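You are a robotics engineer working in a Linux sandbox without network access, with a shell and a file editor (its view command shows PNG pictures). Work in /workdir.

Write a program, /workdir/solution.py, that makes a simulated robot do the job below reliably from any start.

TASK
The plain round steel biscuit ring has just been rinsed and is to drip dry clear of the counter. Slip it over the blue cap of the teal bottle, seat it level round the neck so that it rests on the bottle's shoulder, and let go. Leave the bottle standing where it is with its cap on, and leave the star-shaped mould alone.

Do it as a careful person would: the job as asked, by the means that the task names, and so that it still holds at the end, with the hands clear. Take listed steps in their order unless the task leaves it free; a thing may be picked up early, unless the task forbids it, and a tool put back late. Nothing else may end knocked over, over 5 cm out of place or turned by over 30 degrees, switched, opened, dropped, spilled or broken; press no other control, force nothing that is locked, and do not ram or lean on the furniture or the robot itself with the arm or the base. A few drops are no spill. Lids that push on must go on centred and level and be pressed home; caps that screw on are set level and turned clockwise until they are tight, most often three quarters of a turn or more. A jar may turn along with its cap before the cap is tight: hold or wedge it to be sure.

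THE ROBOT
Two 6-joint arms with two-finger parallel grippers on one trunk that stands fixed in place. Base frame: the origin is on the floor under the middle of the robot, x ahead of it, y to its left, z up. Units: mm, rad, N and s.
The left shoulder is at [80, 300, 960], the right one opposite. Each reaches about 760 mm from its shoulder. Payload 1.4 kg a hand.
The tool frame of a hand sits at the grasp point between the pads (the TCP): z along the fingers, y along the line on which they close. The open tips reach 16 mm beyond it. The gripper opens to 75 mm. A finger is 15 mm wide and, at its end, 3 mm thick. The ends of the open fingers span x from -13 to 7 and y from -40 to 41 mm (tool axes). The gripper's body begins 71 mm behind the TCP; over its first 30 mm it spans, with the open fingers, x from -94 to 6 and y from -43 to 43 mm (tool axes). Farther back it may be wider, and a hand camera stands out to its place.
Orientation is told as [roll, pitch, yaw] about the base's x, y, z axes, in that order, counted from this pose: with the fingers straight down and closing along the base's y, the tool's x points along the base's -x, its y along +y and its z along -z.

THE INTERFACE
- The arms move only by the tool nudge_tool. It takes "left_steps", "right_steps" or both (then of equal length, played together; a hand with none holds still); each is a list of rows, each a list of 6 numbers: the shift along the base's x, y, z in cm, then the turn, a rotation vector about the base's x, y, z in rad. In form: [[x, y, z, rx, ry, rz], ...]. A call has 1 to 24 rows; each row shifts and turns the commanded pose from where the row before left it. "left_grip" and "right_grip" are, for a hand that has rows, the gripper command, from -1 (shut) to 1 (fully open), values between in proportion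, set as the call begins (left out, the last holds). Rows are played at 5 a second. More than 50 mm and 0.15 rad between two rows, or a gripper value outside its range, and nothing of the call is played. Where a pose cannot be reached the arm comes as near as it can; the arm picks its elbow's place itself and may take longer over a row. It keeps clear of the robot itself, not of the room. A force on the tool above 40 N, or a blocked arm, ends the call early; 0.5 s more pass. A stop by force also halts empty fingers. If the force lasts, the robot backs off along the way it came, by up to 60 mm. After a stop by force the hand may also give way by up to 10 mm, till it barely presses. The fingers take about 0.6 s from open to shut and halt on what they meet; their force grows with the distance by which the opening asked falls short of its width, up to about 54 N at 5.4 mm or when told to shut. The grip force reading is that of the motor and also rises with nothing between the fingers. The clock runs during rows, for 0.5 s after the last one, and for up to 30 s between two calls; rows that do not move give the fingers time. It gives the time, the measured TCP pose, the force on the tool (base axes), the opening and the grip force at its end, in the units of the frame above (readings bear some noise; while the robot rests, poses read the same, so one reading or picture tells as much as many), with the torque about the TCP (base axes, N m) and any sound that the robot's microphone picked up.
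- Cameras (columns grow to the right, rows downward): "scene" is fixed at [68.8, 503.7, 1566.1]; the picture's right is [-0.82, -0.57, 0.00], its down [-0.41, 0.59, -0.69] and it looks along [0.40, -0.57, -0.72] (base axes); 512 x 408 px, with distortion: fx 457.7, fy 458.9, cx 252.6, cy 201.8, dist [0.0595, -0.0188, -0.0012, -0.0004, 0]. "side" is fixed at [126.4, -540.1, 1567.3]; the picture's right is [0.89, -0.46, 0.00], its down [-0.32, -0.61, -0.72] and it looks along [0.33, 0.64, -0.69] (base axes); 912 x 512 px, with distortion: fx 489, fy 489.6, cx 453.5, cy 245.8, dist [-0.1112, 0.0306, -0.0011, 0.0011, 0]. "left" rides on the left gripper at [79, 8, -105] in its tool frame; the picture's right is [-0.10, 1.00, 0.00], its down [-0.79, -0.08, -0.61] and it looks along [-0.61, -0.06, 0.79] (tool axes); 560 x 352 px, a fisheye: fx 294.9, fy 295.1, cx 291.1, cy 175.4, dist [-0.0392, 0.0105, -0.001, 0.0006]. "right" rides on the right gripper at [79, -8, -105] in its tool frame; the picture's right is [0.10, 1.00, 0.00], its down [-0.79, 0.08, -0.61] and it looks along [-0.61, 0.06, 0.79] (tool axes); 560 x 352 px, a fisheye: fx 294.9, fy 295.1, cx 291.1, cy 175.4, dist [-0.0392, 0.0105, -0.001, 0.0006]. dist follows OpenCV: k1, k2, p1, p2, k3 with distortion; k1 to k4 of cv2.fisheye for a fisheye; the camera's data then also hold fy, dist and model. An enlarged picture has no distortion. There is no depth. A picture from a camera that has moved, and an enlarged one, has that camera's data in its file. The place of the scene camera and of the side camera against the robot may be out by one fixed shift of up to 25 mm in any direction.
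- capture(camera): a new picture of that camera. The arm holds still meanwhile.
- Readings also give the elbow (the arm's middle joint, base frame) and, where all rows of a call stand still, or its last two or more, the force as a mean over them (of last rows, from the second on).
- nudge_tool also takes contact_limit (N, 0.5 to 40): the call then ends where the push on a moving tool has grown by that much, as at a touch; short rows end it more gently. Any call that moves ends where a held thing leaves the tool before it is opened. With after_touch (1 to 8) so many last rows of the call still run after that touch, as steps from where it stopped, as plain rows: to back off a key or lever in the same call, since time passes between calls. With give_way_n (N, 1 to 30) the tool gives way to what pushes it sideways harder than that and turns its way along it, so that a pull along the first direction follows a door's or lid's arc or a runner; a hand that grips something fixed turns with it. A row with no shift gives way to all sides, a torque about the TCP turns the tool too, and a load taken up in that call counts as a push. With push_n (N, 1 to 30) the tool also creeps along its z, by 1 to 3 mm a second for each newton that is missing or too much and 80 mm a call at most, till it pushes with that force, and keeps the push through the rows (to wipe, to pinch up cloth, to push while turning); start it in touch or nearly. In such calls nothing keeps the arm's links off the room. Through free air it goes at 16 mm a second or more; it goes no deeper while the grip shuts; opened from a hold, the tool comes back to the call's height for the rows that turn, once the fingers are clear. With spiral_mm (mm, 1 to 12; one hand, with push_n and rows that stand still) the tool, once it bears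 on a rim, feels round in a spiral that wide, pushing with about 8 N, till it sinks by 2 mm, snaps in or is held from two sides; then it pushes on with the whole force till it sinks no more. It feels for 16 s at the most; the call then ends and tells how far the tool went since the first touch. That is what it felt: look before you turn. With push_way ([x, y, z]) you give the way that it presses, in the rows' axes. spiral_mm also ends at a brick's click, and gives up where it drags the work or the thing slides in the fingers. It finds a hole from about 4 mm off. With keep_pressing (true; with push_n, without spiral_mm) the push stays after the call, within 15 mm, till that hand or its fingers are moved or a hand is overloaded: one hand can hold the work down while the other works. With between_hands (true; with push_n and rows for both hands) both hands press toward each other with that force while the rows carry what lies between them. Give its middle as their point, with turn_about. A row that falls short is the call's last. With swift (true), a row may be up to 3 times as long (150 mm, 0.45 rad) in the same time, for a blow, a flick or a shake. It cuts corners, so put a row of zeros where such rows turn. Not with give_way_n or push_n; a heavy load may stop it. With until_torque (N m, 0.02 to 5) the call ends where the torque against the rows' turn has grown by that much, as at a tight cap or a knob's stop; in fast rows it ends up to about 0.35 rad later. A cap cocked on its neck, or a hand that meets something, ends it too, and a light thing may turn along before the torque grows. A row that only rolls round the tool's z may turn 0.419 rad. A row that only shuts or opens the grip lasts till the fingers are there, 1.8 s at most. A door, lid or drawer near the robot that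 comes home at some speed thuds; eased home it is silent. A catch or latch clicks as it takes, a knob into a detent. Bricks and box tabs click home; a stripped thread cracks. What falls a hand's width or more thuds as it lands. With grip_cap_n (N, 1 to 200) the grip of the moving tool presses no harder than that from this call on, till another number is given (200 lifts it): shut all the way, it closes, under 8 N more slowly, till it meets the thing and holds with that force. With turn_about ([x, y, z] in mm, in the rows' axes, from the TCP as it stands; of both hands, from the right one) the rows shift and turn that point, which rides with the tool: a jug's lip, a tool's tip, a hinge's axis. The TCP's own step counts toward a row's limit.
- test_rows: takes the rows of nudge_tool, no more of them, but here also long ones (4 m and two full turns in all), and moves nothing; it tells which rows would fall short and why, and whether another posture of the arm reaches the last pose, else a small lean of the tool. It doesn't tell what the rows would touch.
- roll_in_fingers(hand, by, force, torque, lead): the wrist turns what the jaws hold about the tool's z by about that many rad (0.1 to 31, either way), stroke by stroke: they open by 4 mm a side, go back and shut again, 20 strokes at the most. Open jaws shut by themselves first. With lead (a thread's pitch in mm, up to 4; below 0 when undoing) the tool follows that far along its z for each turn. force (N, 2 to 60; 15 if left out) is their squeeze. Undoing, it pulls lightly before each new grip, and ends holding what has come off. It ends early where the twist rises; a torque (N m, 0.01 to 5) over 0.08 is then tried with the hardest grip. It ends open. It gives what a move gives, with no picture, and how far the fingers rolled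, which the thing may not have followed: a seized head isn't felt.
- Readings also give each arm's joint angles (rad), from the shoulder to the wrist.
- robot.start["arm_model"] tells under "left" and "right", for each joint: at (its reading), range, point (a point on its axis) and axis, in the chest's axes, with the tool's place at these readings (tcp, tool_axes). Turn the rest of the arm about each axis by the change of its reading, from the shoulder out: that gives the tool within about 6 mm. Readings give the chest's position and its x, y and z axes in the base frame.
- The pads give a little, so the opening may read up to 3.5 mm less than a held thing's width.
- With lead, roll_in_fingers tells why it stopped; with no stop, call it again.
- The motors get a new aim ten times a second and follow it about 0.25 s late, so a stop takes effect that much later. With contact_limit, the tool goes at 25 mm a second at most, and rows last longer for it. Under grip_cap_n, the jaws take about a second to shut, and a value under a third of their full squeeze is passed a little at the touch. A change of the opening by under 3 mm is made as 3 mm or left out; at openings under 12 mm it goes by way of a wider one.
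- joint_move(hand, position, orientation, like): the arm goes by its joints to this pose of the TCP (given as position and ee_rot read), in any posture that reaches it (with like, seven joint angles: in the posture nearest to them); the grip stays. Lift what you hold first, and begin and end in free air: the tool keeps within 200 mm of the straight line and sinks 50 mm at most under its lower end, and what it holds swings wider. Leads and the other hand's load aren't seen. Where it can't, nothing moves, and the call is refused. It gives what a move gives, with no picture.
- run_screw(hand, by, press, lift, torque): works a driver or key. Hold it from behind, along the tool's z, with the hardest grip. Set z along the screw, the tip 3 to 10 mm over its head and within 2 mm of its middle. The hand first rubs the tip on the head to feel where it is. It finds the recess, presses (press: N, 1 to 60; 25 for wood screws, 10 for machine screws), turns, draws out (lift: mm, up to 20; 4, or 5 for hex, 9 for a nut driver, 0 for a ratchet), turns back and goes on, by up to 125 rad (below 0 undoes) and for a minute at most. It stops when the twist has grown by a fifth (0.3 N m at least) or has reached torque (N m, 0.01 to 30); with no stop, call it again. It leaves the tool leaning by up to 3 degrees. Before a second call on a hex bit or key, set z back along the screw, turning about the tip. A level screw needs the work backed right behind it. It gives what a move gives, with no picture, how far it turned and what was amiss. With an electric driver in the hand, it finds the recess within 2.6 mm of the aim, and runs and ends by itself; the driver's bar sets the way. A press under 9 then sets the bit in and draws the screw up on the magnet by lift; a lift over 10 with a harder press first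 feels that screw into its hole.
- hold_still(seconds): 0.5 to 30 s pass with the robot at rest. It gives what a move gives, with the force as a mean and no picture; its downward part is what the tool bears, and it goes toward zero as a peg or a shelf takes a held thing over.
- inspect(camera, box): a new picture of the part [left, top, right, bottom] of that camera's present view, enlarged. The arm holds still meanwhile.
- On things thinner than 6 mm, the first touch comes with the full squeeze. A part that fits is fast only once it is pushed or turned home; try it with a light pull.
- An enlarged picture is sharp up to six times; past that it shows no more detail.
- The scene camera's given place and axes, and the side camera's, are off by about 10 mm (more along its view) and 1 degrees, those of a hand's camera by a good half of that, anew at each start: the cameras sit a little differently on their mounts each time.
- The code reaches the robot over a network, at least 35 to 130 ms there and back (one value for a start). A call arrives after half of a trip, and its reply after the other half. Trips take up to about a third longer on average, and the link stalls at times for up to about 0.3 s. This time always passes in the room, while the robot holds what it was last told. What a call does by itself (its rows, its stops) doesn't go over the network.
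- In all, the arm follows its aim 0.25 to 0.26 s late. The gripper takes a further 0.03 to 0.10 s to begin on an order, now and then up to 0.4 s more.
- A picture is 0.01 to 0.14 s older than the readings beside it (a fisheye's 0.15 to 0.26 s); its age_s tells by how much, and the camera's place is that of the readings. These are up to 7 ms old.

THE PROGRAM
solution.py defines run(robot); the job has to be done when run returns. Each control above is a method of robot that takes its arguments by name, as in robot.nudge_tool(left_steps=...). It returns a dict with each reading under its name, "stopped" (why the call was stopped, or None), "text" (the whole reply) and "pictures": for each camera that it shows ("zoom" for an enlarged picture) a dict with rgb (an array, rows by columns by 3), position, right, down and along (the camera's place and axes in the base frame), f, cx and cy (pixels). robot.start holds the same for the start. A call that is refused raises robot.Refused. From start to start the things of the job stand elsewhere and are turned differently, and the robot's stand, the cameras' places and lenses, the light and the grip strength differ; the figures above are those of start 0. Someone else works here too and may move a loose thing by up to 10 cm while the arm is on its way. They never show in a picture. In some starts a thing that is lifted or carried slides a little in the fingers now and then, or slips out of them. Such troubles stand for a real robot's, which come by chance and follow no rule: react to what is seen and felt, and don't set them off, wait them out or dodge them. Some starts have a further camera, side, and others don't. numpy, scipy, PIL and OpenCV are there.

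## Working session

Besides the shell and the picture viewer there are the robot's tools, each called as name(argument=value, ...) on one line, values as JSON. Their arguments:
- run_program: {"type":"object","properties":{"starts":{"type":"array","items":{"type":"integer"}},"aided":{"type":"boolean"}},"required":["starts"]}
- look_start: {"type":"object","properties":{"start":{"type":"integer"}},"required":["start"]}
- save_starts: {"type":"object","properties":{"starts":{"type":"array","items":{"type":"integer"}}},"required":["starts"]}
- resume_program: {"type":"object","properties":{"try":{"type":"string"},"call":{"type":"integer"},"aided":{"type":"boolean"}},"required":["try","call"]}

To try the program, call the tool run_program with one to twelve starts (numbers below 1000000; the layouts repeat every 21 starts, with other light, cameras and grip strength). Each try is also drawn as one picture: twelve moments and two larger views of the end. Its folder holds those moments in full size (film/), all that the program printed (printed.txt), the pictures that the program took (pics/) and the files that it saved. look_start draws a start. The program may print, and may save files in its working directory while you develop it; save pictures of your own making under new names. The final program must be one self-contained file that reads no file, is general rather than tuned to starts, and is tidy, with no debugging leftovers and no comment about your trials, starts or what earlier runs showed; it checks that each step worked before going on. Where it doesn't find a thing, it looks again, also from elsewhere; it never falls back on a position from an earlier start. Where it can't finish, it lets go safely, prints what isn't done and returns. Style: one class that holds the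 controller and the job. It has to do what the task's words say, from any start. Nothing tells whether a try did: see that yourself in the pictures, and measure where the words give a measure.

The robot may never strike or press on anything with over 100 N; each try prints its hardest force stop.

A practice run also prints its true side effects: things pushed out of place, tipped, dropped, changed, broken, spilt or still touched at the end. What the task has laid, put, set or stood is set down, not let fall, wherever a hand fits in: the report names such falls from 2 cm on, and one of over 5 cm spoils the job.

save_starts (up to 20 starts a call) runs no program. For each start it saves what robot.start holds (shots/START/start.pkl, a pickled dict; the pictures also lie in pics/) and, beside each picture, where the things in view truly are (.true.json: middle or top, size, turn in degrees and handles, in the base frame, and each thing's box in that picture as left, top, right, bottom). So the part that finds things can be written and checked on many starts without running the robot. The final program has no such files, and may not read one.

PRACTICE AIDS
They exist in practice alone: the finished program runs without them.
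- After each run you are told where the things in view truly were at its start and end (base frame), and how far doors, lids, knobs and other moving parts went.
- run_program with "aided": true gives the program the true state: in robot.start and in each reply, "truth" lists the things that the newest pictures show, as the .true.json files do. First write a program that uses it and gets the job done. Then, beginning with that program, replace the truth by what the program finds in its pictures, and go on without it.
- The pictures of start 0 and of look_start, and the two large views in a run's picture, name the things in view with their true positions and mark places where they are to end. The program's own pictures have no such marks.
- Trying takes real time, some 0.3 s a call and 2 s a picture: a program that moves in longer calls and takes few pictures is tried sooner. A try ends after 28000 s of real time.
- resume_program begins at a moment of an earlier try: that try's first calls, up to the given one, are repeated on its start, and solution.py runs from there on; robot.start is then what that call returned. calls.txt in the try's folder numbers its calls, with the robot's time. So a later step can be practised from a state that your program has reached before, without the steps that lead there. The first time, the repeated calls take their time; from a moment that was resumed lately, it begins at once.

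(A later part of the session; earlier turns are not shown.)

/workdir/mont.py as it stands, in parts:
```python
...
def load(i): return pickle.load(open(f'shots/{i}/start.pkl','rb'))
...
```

run_program(starts=[0,5,8], aided=true)

```text
start 0: the program ran to its end; ended at 88 s after 52 calls; force stops 0; side effects: round cutter was dropped, not set down; picture: runs/006_start0/film.png
truly, at the start (base frame, mm): round biscuit mould middle [590.0, -10.0, 909.0], turned -90.0 degrees; hand gel bottle middle [530.0, 120.0, 958.0], turned -90.0 degrees; coin middle [550.0, -250.0, 901.0], turned -90.0 degrees; fried pastel middle [582.0, 292.0, 916.0], turned -85.0 degrees; pastel tray middle [580.0, 400.0, 907.0], turned -90.0 degrees; fried pastel middle [579.0, 400.0, 916.0], turned -87.0 degrees; debit card middle [520.0, -100.0, 900.0], turned -78.0 degrees; lid middle [530.0, 120.0, 1011.0], turned -90.0 degrees; fried pastel middle [580.0, 509.0, 916.0], turned -88.0 degrees; star biscuit mould middle [630.0, -143.0, 909.0], turned -90.0 degrees; terminal confirm key middle [707.0, -248.0, 931.0], slid to -0.0 (shut 0.0, open 4.0); terminal zero key middle [707.0, -220.0, 931.0], slid to -0.0 (shut 0.0, open 4.0); terminal clear key middle [707.0, -192.0, 931.0], slid to -0.0 (shut 0.0, open 4.0); cash drawer middle [646.0, -550.0, 941.0], slid to 0.0 (shut 0.0, open 272.0); terminal nine key middle [732.0, -248.0, 931.0], slid to -0.0 (shut 0.0, open 4.0); terminal eight key middle [732.0, -220.0, 931.0], slid to -0.0 (shut 0.0, open 4.0)
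truly, at the end (base frame, mm): round biscuit mould middle [534.0, 3.0, 909.0], turned -68.0 degrees; hand gel bottle middle [530.0, 120.0, 958.0], turned -90.0 degrees; coin middle [550.0, -250.0, 901.0], turned -90.0 degrees; debit card middle [520.0, -100.0, 900.0], turned -78.0 degrees; star biscuit mould middle [630.0, -143.0, 909.0], turned -90.0 degrees; terminal confirm key middle [707.0, -248.0, 931.0], slid to -0.0 (shut 0.0, open 4.0); terminal zero key middle [707.0, -220.0, 931.0], slid to -0.0 (shut 0.0, open 4.0); terminal clear key middle [707.0, -192.0, 931.0], slid to -0.0 (shut 0.0, open 4.0); lid middle [530.0, 120.0, 1011.0], turned -90.0 degrees; fried pastel middle [579.0, 400.0, 916.0], turned -87.0 degrees; cash drawer middle [646.0, -550.0, 941.0], slid to 0.0 (shut 0.0, open 272.0); terminal nine key middle [732.0, -248.0, 931.0], slid to -0.0 (shut 0.0, open 4.0); pastel tray middle [580.0, 400.0, 907.0], turned -90.0 degrees; terminal eight key middle [732.0, -220.0, 931.0], slid to -0.0 (shut 0.0, open 4.0); fried pastel middle [580.0, 509.0, 916.0], turned -88.0 degrees; fried pastel middle [582.0, 292.0, 916.0], turned -85.0 degrees
truly, parts that move: terminal confirm key slides from 0 (shut) to 4 (open) mm: -0 at the start, -0 to -0 on the way, -0 at the end; terminal zero key slides from 0 (shut) to 4 (open) mm: -0 at the start, -0 to -0 on the way, -0 at the end; terminal clear key slides from 0 (shut) to 4 (open) mm: -0 at the start, -0 to -0 on the way, -0 at the end; cash drawer slides from 0 (shut) to 272 (open) mm: 0 at the start, 0 to 0 on the way, 0 at the end; terminal nine key slides from 0 (shut) to 4 (open) mm: -0 at the start, -0 to -0 on the way, -0 at the end; terminal eight key slides from 0 (shut) to 4 (open) mm: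 -0 at the start, -0 to -0 on the way, -0 at the end; terminal seven key slides from 0 (shut) to 4 (open) mm: -0 at the start, -0 to -0 on the way, -0 at the end; terminal four key slides from 0 (shut) to 4 (open) mm: -0 at the start, -0 to -0 on the way, -0 at the end
far_full 6.4 tcp [ 461.2   65.9 1091.4] ring [590.0, -10.0, 909.0] 0 cap [ 530.  120. 1011.] 0 w 75.1
far 6.4 tcp [ 461.2   65.9 1091.4] ring [590.0, -10.0, 909.0] 0 cap [ 530.  120. 1011.] 0 w 75.1
mid 8.2 tcp [ 534.9   20.8 1008.4] ring [590.0, -10.0, 909.0] 0 cap [ 530.  120. 1011.] 0 w 75.1
hover 10.6 tcp [572.1  -0.4 958.4] ring [590.0, -10.0, 909.0] 0 cap [ 530.  120. 1011.] 0 w 75.1
down 13.7 tcp [585.3  -7.5 918.8] ring [590.0, -10.0, 909.0] 0 cap [ 530.  120. 1011.] 0 w 75.1
grip 17.2 tcp [585.3  -8.1 918.2] ring [589.0, -12.0, 909.0] 0 cap [ 530.  120. 1011.] 0 w 51.0
STOP stopped in row 5 (left hand): the held thing left the tool; the commanded pose is now the measured one
lift 20.4 tcp [ 555.2    9.9 1045.4] ring [534.0, 3.0, 910.0] 1 cap [ 530.  120. 1011.] 0 w 38.9
before 22.7 tcp [ 504.4  146.  1176.4] ring [534.0, 3.0, 909.0] 0 cap [ 530.  120. 1011.] 0 w 0.0
above 30.1 tcp [ 528.5  136.8 1158.6] ring [534.0, 3.0, 909.0] 0 cap [ 530.  120. 1011.] 0 w 0.0
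around 47.1 tcp [ 513.   249.  1213.6] ring [534.0, 3.0, 909.0] 0 cap [ 530.  120. 1011.] 0 w 0.0
low 77.1 tcp [ 504.4  349.  1207.1] ring [534.0, 3.0, 909.0] 0 cap [ 530.  120. 1011.] 0 w 0.0
seat 82.1 tcp [ 505.  349. 1205.] ring [534.0, 3.0, 909.0] 0 cap [ 530.  120. 1011.] 0 w 0.0
open 84.0 tcp [ 504.7  349.  1206. ] ring [534.0, 3.0, 909.0] 0 cap [ 530.  120. 1011.] 0 w 74.8
after 86.0 tcp [ 494.2  353.9 1235.8] ring [534.0, 3.0, 909.0] 0 cap [ 530.  120. 1011.] 0 w 74.8
.
.
.
.
.
.
.
.
.
.
.
.
.
.
.
.
.
.
.
.
.
.
.
.
.
.
.
.
.
.
.
.
.
.
.
.
.
.
.
.
.
.
.
.
.
.
.
.
.
.
.
.
.
.
.
.
.
.
.
.
.
.
.
.
.
.
.
.
.
.
.
.
.
.
.
.
.
.
.
.
.
.
.
.
.
.
.
.
.
.
.
.
.
.
.
.
.
.
.
.
.
.
.
.
.
.
.
.
.
.
.
.
.
.
.
.
.
.
.
.
.
.
.
.
.
.
.
.
.
.
.
.
.
.
.
.
.
.
.
.
.
.
.
.
.
.
.
.
.
.
.
.
.
.
.
.
.
.
.
.
.
.
.
.
.
.
.
.
.
.
.
.
.
.
.
.
.
.
.
.
.
.
.
.
.
.
.
.
.
.
.
.
.
.
.
.
.
.
.
.
.
.
.
.
.
.
.
.
.
.
.
.
.
.
.
.
.
.
.
.
.
.
.
.
.
.
.
.
.
.
.
.
.
.
.
.
.
.
.
.
.
.
.
.
.
.
.
.
.
.
.
.
.
.
.
.
.
.
.
.
.
.
.
.
.
.
.
.
.
.
.
.
.
.
.
.
.
.
.
.
.
.
.
.
.
.
.
.
.
.
.
.
.
.
.
.
.
.
.
.
.
.
.
.
.
.
.
.
.
.
.
.
.
.
.
.
.
.
.
.
.
.
.
.
.
.
.
.
.
.
.
.
.
.
.
.
.
.
.
.
.
.
.
.
.
.
.
.
.
.
.
.
.
.
.
.
.
.
.
.
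.
.
.
.
.
.
.
.
.
.
.
.
.
.
.
.
.
.
.
.
.
.
.
.
.
.
.
.
.
.
.
.
.
.
.
.
.
.
.
.
.
.
.
.
.
.
.
.
.
.
.
.
.
.
.
.
.
.
.
.
.
.
.
.
.
.
.
.
.
.
.
.
.
.
.
.
.
.
.
.
.
.
.
.
.
.
.
.
.
.
.
.
.
.
.
.
.
.
.
.
.
.
.
.
.
.
.
.
.
.
.
.
.
.
.
.
.
.
.
.
.
.
.
.
.
.
.
.
.
.
.
.
.
.
.
.
.
.
.
.

start 5: the program ran to its end; ended at 41 s after 41 calls; force stops 0; side effects: none; picture: runs/006_start5/film.png
truly, at the start (base frame, mm): round biscuit mould middle [640.0, 140.0, 909.0], turned -90.0 degrees; hand gel bottle middle [580.0, 270.0, 958.0], turned -90.0 degrees; lid middle [580.0, 270.0, 1011.0], turned -90.0 degrees; fried pastel middle [632.0, 442.0, 916.0], turned -85.0 degrees; coin middle [600.0, -100.0, 901.0], turned -90.0 degrees; debit card middle [570.0, 50.0, 900.0], turned -78.0 degrees; cash drawer middle [696.0, -400.0, 941.0], slid to 0.0 (shut 0.0, open 272.0); pastel tray middle [630.0, 550.0, 907.0], turned -90.0 degrees; fried pastel middle [629.0, 550.0, 916.0], turned -87.0 degrees; till zero key middle [680.0, -412.0, 1045.0], slid to -0.0 (shut 0.0, open 4.0); till drawer key middle [605.0, -550.0, 1020.0], turned to 0.0 degrees (shut 0.0, open 90.0); till one key middle [712.0, -380.0, 1045.0], slid to -0.0 (shut 0.0, open 4.0); till two key middle [712.0, -412.0, 1045.0], slid to -0.0 (shut 0.0, open 4.0); till four key middle [744.0, -380.0, 1045.0], slid to -0.0 (shut 0.0, open 4.0); till total key middle [700.0, -510.0, 1045.0], slid to -0.0 (shut 0.0, open 4.0); star biscuit mould middle [680.0, 7.0, 909.0], turned -90.0 degrees
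truly, at the end (base frame, mm): round biscuit mould middle [582.0, 269.0, 992.0], turned -79.0 degrees; hand gel bottle middle [580.0, 270.0, 958.0], turned -90.0 degrees; lid middle [580.0, 270.0, 1011.0], turned -90.0 degrees; coin middle [600.0, -100.0, 901.0], turned -90.0 degrees; fried pastel middle [632.0, 442.0, 916.0], turned -85.0 degrees; debit card middle [570.0, 50.0, 900.0], turned -78.0 degrees; cash drawer middle [696.0, -400.0, 941.0], slid to 0.0 (shut 0.0, open 272.0); till zero key middle [680.0, -412.0, 1045.0], slid to -0.0 (shut 0.0, open 4.0); till drawer key middle [605.0, -550.0, 1020.0], turned to 0.0 degrees (shut 0.0, open 90.0); till one key middle [712.0, -380.0, 1045.0], slid to -0.0 (shut 0.0, open 4.0); till two key middle [712.0, -412.0, 1045.0], slid to -0.0 (shut 0.0, open 4.0); fried pastel middle [629.0, 550.0, 916.0], turned -87.0 degrees; pastel tray middle [630.0, 550.0, 907.0], turned -90.0 degrees; till four key middle [744.0, -380.0, 1045.0], slid to -0.0 (shut 0.0, open 4.0); star biscuit mould middle [680.0, 7.0, 909.0], turned -90.0 degrees; till total key middle [700.0, -510.0, 1045.0], slid to -0.0 (shut 0.0, open 4.0)
truly, parts that move: cash drawer slides from 0 (shut) to 272 (open) mm: 0 at the start, 0 to 0 on the way, 0 at the end; till zero key slides from 0 (shut) to 4 (open) mm: -0 at the start, -0 to -0 on the way, -0 at the end; till drawer key turns from 0 (shut) to 90 (open) degrees: 0 at the start, 0 to 0 on the way, 0 at the end; till one key slides from 0 (shut) to 4 (open) mm: -0 at the start, -0 to -0 on the way, -0 at the end; till two key slides from 0 (shut) to 4 (open) mm: -0 at the start, -0 to -0 on the way, -0 at the end; till four key slides from 0 (shut) to 4 (open) mm: -0 at the start, -0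 to -0 on the way, -0 at the end; till total key slides from 0 (shut) to 4 (open) mm: -0 at the start, -0 to -0 on the way, -0 at the end; terminal confirm key slides from 0 (shut) to 4 (open) mm: -0 at the start, -0 to -0 on the way, -0 at the end
far_full 6.0 tcp [ 495.3  179.5 1090.4] ring [640.0, 140.0, 909.0] 0 cap [ 580.  270. 1011.] 0 w 75.1
far 6.0 tcp [ 495.3  179.5 1090.4] ring [640.0, 140.0, 909.0] 0 cap [ 580.  270. 1011.] 0 w 75.1
mid 7.9 tcp [ 580.9  155.5 1016.2] ring [640.0, 140.0, 909.0] 0 cap [ 580.  270. 1011.] 0 w 75.1
hover 10.5 tcp [620.6 145.4 959.4] ring [640.0, 140.0, 909.0] 0 cap [ 580.  270. 1011.] 0 w 75.1
down 16.9 tcp [634.3 142.4 918.4] ring [640.0, 140.0, 909.0] 0 cap [ 580.  270. 1011.] 0 w 75.1
grip 20.6 tcp [634.2 143.2 918.6] ring [640.0, 141.0, 909.0] 0 cap [ 580.  270. 1011.] 0 w 49.1
lift 23.9 tcp [ 596.5  150.1 1053.5] ring [603.0, 150.0, 1044.0] 1 cap [ 580.  270. 1011.] 0 w 49.1
before 27.3 tcp [ 542.9  269.6 1071.1] ring [547.0, 270.0, 1061.0] 2 cap [ 580.  270. 1011.] 0 w 48.9
above 29.0 tcp [ 572.7  268.2 1049.5] ring [578.0, 269.0, 1040.0] 2 cap [ 580.  270. 1011.] 0 w 48.9
around 32.0 tcp [ 575.5  269.8 1017.8] ring [580.0, 273.0, 1002.0] 4 cap [ 580.  270. 1011.] 0 w 48.6
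low 33.4 tcp [ 575.5  267.1 1015.3] ring [580.0, 271.0, 999.0] 3 cap [ 580.  270. 1011.] 0 w 48.6
seat 35.2 tcp [ 577.9  266.  1007.5] ring [583.0, 269.0, 992.0] 5 cap [ 581.  270. 1012.] 0 w 48.6
open 36.9 tcp [ 576.8  266.  1005.8] ring [582.0, 269.0, 992.0] 5 cap [ 580.  270. 1011.] 0 w 75.1
after 38.9 tcp [ 562.1  265.6 1053.5] ring [582.0, 269.0, 992.0] 5 cap [ 580.  270. 1011.] 0 w 75.1
.
.
.
.
.
.
.
.
.
.
.
.
.
.
.
.
.
.
.
.
.
.
.
.
.
.
.
.
.
.
.
.
.
.
.
.
.
.
.
.
.
.
.
.
.
.
.
.
.
.
.
.
.
.
.
.
.
.
.
.
.
.
.
.
.
.
.
.
.
.
.
.
.
.
.
.
.
.
.
.
.
.
.
.
.
.
.
.
.
.
.
.
.
.
.
.
.
.
.
.
.
.
.
.
.
.
.
.
.
.
.
.
.
.
.
.
.
.
.
.
.
.
.
.
.
.
.
.
.
.
.
.
.
.
.
.
.
.
.
.
.
.
.
.
.
.
.
.
.
.
.
.
.
.
.
.
.
.
.
.
.
.
.
.
.
.
.
.
.
.
.
.
.
.
.
.
.
.
.
.
.
.
.
.
.
.
.
.
.
.
.
.
.
.
.
.
.
.
.
.
.
.
.
.
.
.
.
.
.
.
.
.
.
.
.
.
.
.
.
.
.
.
.
.
.
.
.
.
.
.
.
.
.
.
.
.
.
.
.
.
.
.
.
.
.
.
.
.
.
.
.
.
.
.
.
.
.
.
.
.
.
.
.
.
.
.
.
.
.
.
.
.
.
.
.
.
.
.
.
.
.
.
.
.
.
.
.
.
.
.
.
.
.
.
.
.
.
.
.
.
.
.
.
.
.
.
.
.
.
.
.
.
.
.
.
.
.
.
.
.
.
.
.
.
.
.
.
.
.
.
.
.
.
.
.
.
.
.
.
.
.
.
.
.
.
.
.
.
.
.
.
.
.
.
.
.
.
.
.
.
.
.
.
.
.
.
.
.
.
.
.
.
.
.
.
.
.
.
.
.
.
.
.
.
.
.
.
.
.
.
.
.
.
.
.
.
.
.
.
.
.
.
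.
.
.
.
.
.
.
.
.
.
.
.
.
.
.
.
.
.
.
.
.
.
.
.
.
.
.
.
.
.
.
.
.
.
.
.
.
.
.
.
.
.
.
.
.
.
.
.
.
.
.
.
.
.
.
.
.
.
.
.
.
.
.
.
.
.
.
.
.
.
.
.
.
.
.
.
.
.
.
.
.
.
.
.
.
.
.
.
.
.
.
.
.
.
.
.
.
.

start 8: the program ran to its end; ended at 47 s after 48 calls; force stops 0; side effects: none; picture: runs/006_start8/film.png
truly, at the start (base frame, mm): round biscuit mould middle [640.0, -110.0, 909.0], turned -90.0 degrees; hand gel bottle middle [580.0, 20.0, 958.0], turned -90.0 degrees; debit card middle [570.0, -200.0, 900.0], turned -78.0 degrees; coin middle [600.0, -350.0, 901.0], turned -90.0 degrees; pastel tray middle [630.0, 300.0, 907.0], turned -90.0 degrees; fried pastel middle [629.0, 300.0, 916.0], turned -87.0 degrees; fried pastel middle [630.0, 409.0, 916.0], turned -88.0 degrees; fried pastel middle [632.0, 192.0, 916.0], turned -85.0 degrees; star biscuit mould middle [680.0, -243.0, 909.0], turned -90.0 degrees; lid middle [580.0, 20.0, 1011.0], turned -90.0 degrees; terminal clear key middle [757.0, -292.0, 931.0], slid to -0.0 (shut 0.0, open 4.0); terminal zero key middle [757.0, -320.0, 931.0], slid to -0.0 (shut 0.0, open 4.0); terminal confirm key middle [757.0, -348.0, 931.0], slid to -0.0 (shut 0.0, open 4.0); warm display switch middle [579.0, 630.0, 945.0], turned to 0.0 degrees (shut 0.0, open 60.0); terminal seven key middle [782.0, -292.0, 931.0], slid to -0.0 (shut 0.0, open 4.0); terminal eight key middle [782.0, -320.0, 931.0], slid to -0.0 (shut 0.0, open 4.0)
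truly, at the end (base frame, mm): round biscuit mould middle [583.0, 21.0, 991.0], turned -76.0 degrees; hand gel bottle middle [580.0, 20.0, 958.0], turned -90.0 degrees; lid middle [580.0, 20.0, 1011.0], turned -90.0 degrees; pastel tray middle [630.0, 300.0, 907.0], turned -90.0 degrees; fried pastel middle [629.0, 300.0, 916.0], turned -87.0 degrees; fried pastel middle [630.0, 409.0, 916.0], turned -88.0 degrees; fried pastel middle [632.0, 192.0, 916.0], turned -85.0 degrees; debit card middle [570.0, -200.0, 900.0], turned -78.0 degrees; star biscuit mould middle [680.0, -243.0, 909.0], turned -90.0 degrees; warm display switch middle [579.0, 630.0, 945.0], turned to 0.0 degrees (shut 0.0, open 60.0); coin middle [600.0, -350.0, 901.0], turned -90.0 degrees; terminal clear key middle [757.0, -292.0, 931.0], slid to -0.0 (shut 0.0, open 4.0); terminal seven key middle [782.0, -292.0, 931.0], slid to -0.0 (shut 0.0, open 4.0); terminal zero key middle [757.0, -320.0, 931.0], slid to -0.0 (shut 0.0, open 4.0); clear cake dome middle [890.0, -30.0, 958.0], turned -90.0 degrees; strawberry cake middle [890.0, -30.0, 942.0], turned -90.0 degrees
truly, parts that move: terminal clear key slides from 0 (shut) to 4 (open) mm: -0 at the start, -0 to -0 on the way, -0 at the end; terminal zero key slides from 0 (shut) to 4 (open) mm: -0 at the start, -0 to -0 on the way, -0 at the end; terminal confirm key slides from 0 (shut) to 4 (open) mm: -0 at the start, -0 to -0 on the way, -0 at the end; warm display switch turns from 0 (shut) to 60 (open) degrees: 0 at the start, 0 to 0 on the way, 0 at the end; terminal seven key slides from 0 (shut) to 4 (open) mm: -0 at the start, -0 to -0 on the way, -0 at the end; terminal eight key slides from 0 (shut) to 4 (open) mm: -0 at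 the start, -0 to -0 on the way, -0 at the end; terminal four key slides from 0 (shut) to 4 (open) mm: -0 at the start, -0 to -0 on the way, -0 at the end
far_full 5.9 tcp [ 495.7 -155.7 1091. ] ring [640.0, -110.0, 909.0] 0 cap [ 580.   20. 1011.] 0 w 75.0
far 5.9 tcp [ 495.7 -155.7 1091. ] ring [640.0, -110.0, 909.0] 0 cap [ 580.   20. 1011.] 0 w 75.0
mid 7.9 tcp [ 584.5 -126.8 1018.1] ring [640.0, -110.0, 909.0] 0 cap [ 580.   20. 1011.] 0 w 75.0
hover 12.6 tcp [ 621.6 -117.   959.7] ring [640.0, -110.0, 909.0] 0 cap [ 580.   20. 1011.] 0 w 75.0
down 20.1 tcp [ 634.3 -112.6  919.5] ring [640.0, -110.0, 909.0] 0 cap [ 580.   20. 1011.] 0 w 75.0
grip 23.5 tcp [ 634.4 -113.   919.3] ring [639.0, -108.0, 909.0] 0 cap [ 580.   20. 1011.] 0 w 49.0
lift 26.8 tcp [ 597.9 -124.9 1060.5] ring [602.0, -120.0, 1050.0] 1 cap [ 580.   20. 1011.] 0 w 49.0
before 28.8 tcp [ 548.9    0.2 1072. ] ring [554.0, 7.0, 1059.0] 3 cap [ 580.   20. 1011.] 0 w 48.6
above 30.2 tcp [ 575.4   13.5 1048.5] ring [579.0, 22.0, 1035.0] 2 cap [ 580.   20. 1011.] 0 w 48.6
around 32.0 tcp [ 576.8   11.7 1022.3] ring [580.0, 20.0, 1008.0] 3 cap [ 580.   20. 1011.] 0 w 48.6
low 38.9 tcp [ 577.6   13.8 1015.7] ring [582.0, 20.0, 1002.0] 3 cap [ 580.   20. 1011.] 0 w 48.6
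seat 40.7 tcp [ 577.3   13.7 1007.7] ring [582.0, 20.0, 993.0] 3 cap [ 580.   20. 1011.] 0 w 48.6
open 42.9 tcp [ 577.4   13.6 1007.4] ring [583.0, 21.0, 991.0] 9 cap [ 580.   20. 1011.] 0 w 74.6
after 45.0 tcp [ 565.     5.8 1056.3] ring [583.0, 21.0, 991.0] 9 cap [ 580.   20. 1011.] 0 w 74.6
.
.
.
.
.
.
.
.
.
.
.
.
.
.
.
.
.
.
.
.
.
.
.
.
.
.
.
.
.
.
.
.
.
.
.
.
.
.
.
.
.
.
.
.
.
.
.
.
.
.
.
.
.
.
.
.
.
.
.
.
.
.
.
.
.
.
.
.
.
.
.
.
.
.
.
.
.
.
.
.
.
.
.
.
.
.
.
.
.
.
.
.
.
.
.
.
.
.
.
.
.
.
.
.
.
.
.
.
.
.
.
.
.
.
.
.
.
.
.
.
.
.
.
.
.
.
.
.
.
.
.
.
.
.
.
.
.
.
.
.
.
.
.
.
.
.
.
.
.
.
.
.
.
.
.
.
.
.
.
.
.
.
.
.
.
.
.
.
.
.
.
.
.
.
.
.
.
.
.
.
.
.
.
.
.
.
.
.
.
.
.
.
.
.
.
.
.
.
.
.
.
.
.
.
.
.
.
.
.
.
.
.
.
.
.
.
.
.
.
.
.
.
.
.
.
.
.
.
.
.
.
.
.
.
.
.
.
.
.
.
.
.
.
.
.
.
.
.
.
.
.
.
.
.
.
.
.
.
.
.
.
.
.
.
.
.
.
.
.
.
.
.
.
.
.
.
.
.
.
.
.
.
.
.
.
.
.
.
.
.
.
.
.
.
.
.
.
.
.
.
.
.
.
.
.
.
.
.
.
.
.
.
.
.
.
.
.
.
.
.
.
.
.
.
.
.
.
.
.
.
.
.
.
.
.
.
.
.
.
.
.
.
.
.
.
.
.
.
.
.
.
.
.
.
.
.
.
.
.
.
.
.
.
.
.
.
.
.
.
.
.
.
.
.
.
.
.
.
.
.
.
.
.
.
.
.
.
.
.
.
.
.
.
.
.
.
.
.
.
.
.
.
.
.
.
.
.
.
.
.
.
.
.
.
.
.
.
.
.
.
.
.
.
.
.
.
.
.
.
.
.
.
.
.
.
.
.
.
.
.
.
.
.
.
.
.
.
.
.
.
.
.
.
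.
.
.
.
.
.
.
.
.
.
.
.
.
.
.
.
.
.
.
.
.
.
.
.
.
.
.
.
.
.
.
.
.
.
.
.
.
.
.
.
.
.
.
.
.
.
.
```

```bash
cd /workdir; python3 -c "
import pickle,cv2,numpy as np
rows=[]
for st,tags in ((0,['hover','down','grip','lift','before']),(5,['grip','above','around','seat','after']),(8,['grip','above','around','seat','after'])):
    o={e['tag']:e for e in pickle.load(open(f'runs/006_start{st}/log.pkl','rb'))}
    ims=[np.ascontiguousarray(o[t]['pic']['rgb'][::-1,::-1][40:400,100:460]) for t in tags]
    for t,i in zip(tags,ims): cv2.putText(i,f'{st} '+t,(5,25),0,0.8,(255,255,0),2)
    rows.append(np.hstack(ims))
cv2.imwrite('pics/z.png',np.vstack(rows)[...,::-1])
"; sed 's/  */ /g; s/\[ /[/g' runs/006_start8/moves.txt | sed -n '9,50p'
```

```text
move 2
 [621. -116.2 959. ] err [0.2 0.3 -3.7] [-0.2 0.3 -0.1] dq [-0.8 -34.8 391.9 -509.1 4.8 3.1] lag [-6.4 0.1 15.1 -10.3 -0.3 2.8] F [3.4, 1.4, 2.5] q3 1.12
 [621. -116.2 959. ] err [-1.7 -0.8 -5.8] [-0.2 0.7 -0. ] dq [-1.6 -3.6 10.4 0.2 -3.1 -1.1] lag [-6. -16.4 5. 6.3 -3.2 -4.2] F [4.0, 1.9, 0.8] q3 1.12
 [621. -116.2 959. ] err [-1.7 -0.5 -1.1] [-0.1 0.4 0. ] dq [0.4 -4.9 -7.5 7.4 -0.4 -0.4] lag [-6.1 -14.8 -7.8 0.2 -2.9 -3.9] F [-1.4, 0.4, -1.4] q3 1.12
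 [621. -116.2 959. ] err [0.6 -0.8 0.7] [-0. -0.2 -0. ] dq [-1.5 -0.3 -0.3 -10.4 0.2 -1.7] lag [-4.7 8.9 -10.4 -0.6 -2.8 -2. ] F [-10.5, -2.5, -1.9] q3 1.12
move 1.5
 [634.3 -111.9 919. ] err [-0.2 -0.9 2. ] [-0. -0.2 -0. ] dq [0.2 77.1 21.7 -98.8 0.2 0.2] lag [-3.4 15.5 -0.7 -2.2 -2.9 -0.2] F [-0.5, -0.1, 1.1] q3 1.14
 [634.3 -111.9 919. ] err [-1.6 1.6 -3.8] [-0.2 0.6 0.1] dq [4.8 12.8 -7.3 8.5 1.5 3.3] lag [-0.6 9.3 -3.3 -0.8 -4.4 2.5] F [-5.0, -1.8, -0.4] q3 1.14
 [634.3 -111.9 919. ] err [-0.8 0.3 -2.9] [-0.1 0.3 -0. ] dq [-2.5 -3.2 4.9 -6.7 -0.4 -0.4] lag [-4.1 -16.1 1.8 -4.1 -5.6 -5.1] F [5.3, 2.0, -0.9] q3 1.14
 [634.3 -111.9 919. ] err [-1. -0.7 -3.3] [-0.2 0.5 -0. ] dq [-1.7 1.2 -2.8 5.6 -1.3 -1.2] lag [-3.4 -20.4 -5.3 0.3 -5.5 -5.1] F [0.0, 1.0, -1.8] q3 1.14
 [634.3 -111.9 919. ] err [-0.2 2.2 1.8] [0.1 -0.2 0.3] dq [3.3 -6.2 -2. -4.8 -3.2 -1.1] lag [0.3 -18.6 -3.4 -4.9 -2.3 -3.9] F [0.5, -0.2, -1.6] q3 1.14
 [634.3 -111.9 919. ] err [0. -0.7 0.5] [-0.1 -0. -0. ] dq [-3.7 0.7 1.6 1.7 3.5 -0.5] lag [-2. 8.1 5.3 -6.6 2.7 5.6] F [1.1, 0.9, 1.2] q3 1.14
move None
 [634.3 -111.9 949. ] err [-1.2 -1.2 -3.3] [-0.2 0.5 -0.2] dq [0.3 -7.7 -96.1 111.8 -0.3 1.6] lag [-1.8 -14.7 -9.7 2.1 -6.5 2.7] F [0.0, 1.0, -1.6] q3 1.04
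move None
 [597.2 -124. 1059. ] err [0.7 -0.9 1.5] [0.2 -0.5 -0.1] dq [-1.3 -128.7 -234.2 344.9 -2.9 -0.9] lag [-0.1 -6.4 -22.8 18.4 -7.2 2.1] F [5.3, 0.8, 1.5] q3 0.79
move None
 [550.8 -1.9 1071. ] err [-1.9 2.1 1. ] [0.2 0.1 0.4] dq [233.1 -44.9 77.5 -111.5 -11.1 -4.9] lag [-0.5 8.9 -4.2 -7.3 -2.3 -4.1] F [-9.7, -6.8, -7.4] q3 0.88
move 2
 [576.4 13.8 1049. ] err [-1. -0.3 -0.5] [-0.3 0.1 0.1] dq [-2. 153.2 -164.9 15.7 6.9 -2.5] lag [-4.1 11.3 -9.1 3. 1.4 -1.4] F [-5.2, -3.3, -3.3] q3 0.71
move 1.5
 [577.4 12.1 1022.1] err [-0.6 -0.4 0.2] [-0.1 -0.1 -0.1] dq [-3.8 102.1 -128.8 110.7 -0.3 -0.5] lag [-5.1 16.8 -17.9 8.1 -6.8 -1.2] F [-7.1, -3.7, -1.8] q3 0.58
move 1.2
 [576.8 11.7 1013.3] err [-0.5 -0.1 -3.1] [0. 0.4 0.2] dq [-2.4 -29.8 101.9 -67. -10. -1. ] lag [-3.9 -12. -6.2 -0.1 -0.7 -0.1] F [-3.2, -1.4, -2.2] q3 0.68
 [576.8 11.7 1013.3] err [-1.4 0.4 -0.4] [0. 0.4 0.2] dq [1.7 2.3 -15.3 12.9 1.3 1.2] lag [2.5 5.6 -2.1 -3. 7.8 3.9] F [-1.5, -1.1, -1.0] q3 0.68
 [576.8 11.7 1013.3] err [0.5 -2. -1.7] [-0.2 0.1 -0.2] dq [-3.3 -4.1 14.1 -11.9 6. -0.9] lag [-0.2 -10.3 -4.9 -1.1 6.7 4.7] F [-0.7, 0.6, 0.1] q3 0.68
 [576.8 11.7 1013.3] err [-1.1 1. -2.1] [0. 0.3 -0.1] dq [5.1 2.5 -3.5 2. -0.4 6.2] lag [0.7 6.9 -10.9 6.6 -3.8 -0.6] F [-1.3, 0.2, 0.4] q3 0.68
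 [576.8 11.7 1013.3] err [-0.2 -1.4 -0.6] [0. 0.2 -0.3] dq [-4.2 -2.1 -1.8 2.9 -0.6 -1.5] lag [-1. 9. -15. 5.3 -4. -7.9] F [-5.6, -3.0, -2.8] q3 0.68
 [576.8 11.7 1013.3] err [0.8 2.1 2.4] [0.3 -0.3 0.3] dq [3.5 10.2 -24.8 4.7 -3.5 -5. ] lag [1.5 1.1 5.4 -10.8 -0.6 -6.7] F [-6.7, -3.6, -3.1] q3 0.68
move None
 [576.8 11.7 1004.3] err [0.5 2. 3.4] [0.2 -0.7 0.4] dq [1.1 -30.6 91.1 -65.5 2.6 -3.9] lag [-1.2 -9.9 6.8 -3.6 3.7 -1.6] F [5.5, 3.1, 2.5] q3 0.75
move None
 [564.6 5.7 1057.4] err [0.4 0.1 -1.1] [0. -0. -0.1] dq [0.6 -132.2 78.1 -22.8 6. 8.8] lag [-0.3 -12.4 3.1 0.5 5.1 2.9] F [6.5, 3.2, 3.5] q3 0.82
move None
 [479.8 -46.6 1096.3] err [1.3 -1.1 0.2] [0. -0. -0.] dq [-6. -349.4 312.6 123.8 -4.8 -5.2] lag [0.8 -15. 8.1 4.5 -0.7 -1.8] F [-0.5, -0.6, -0.4] q3 1.14
```

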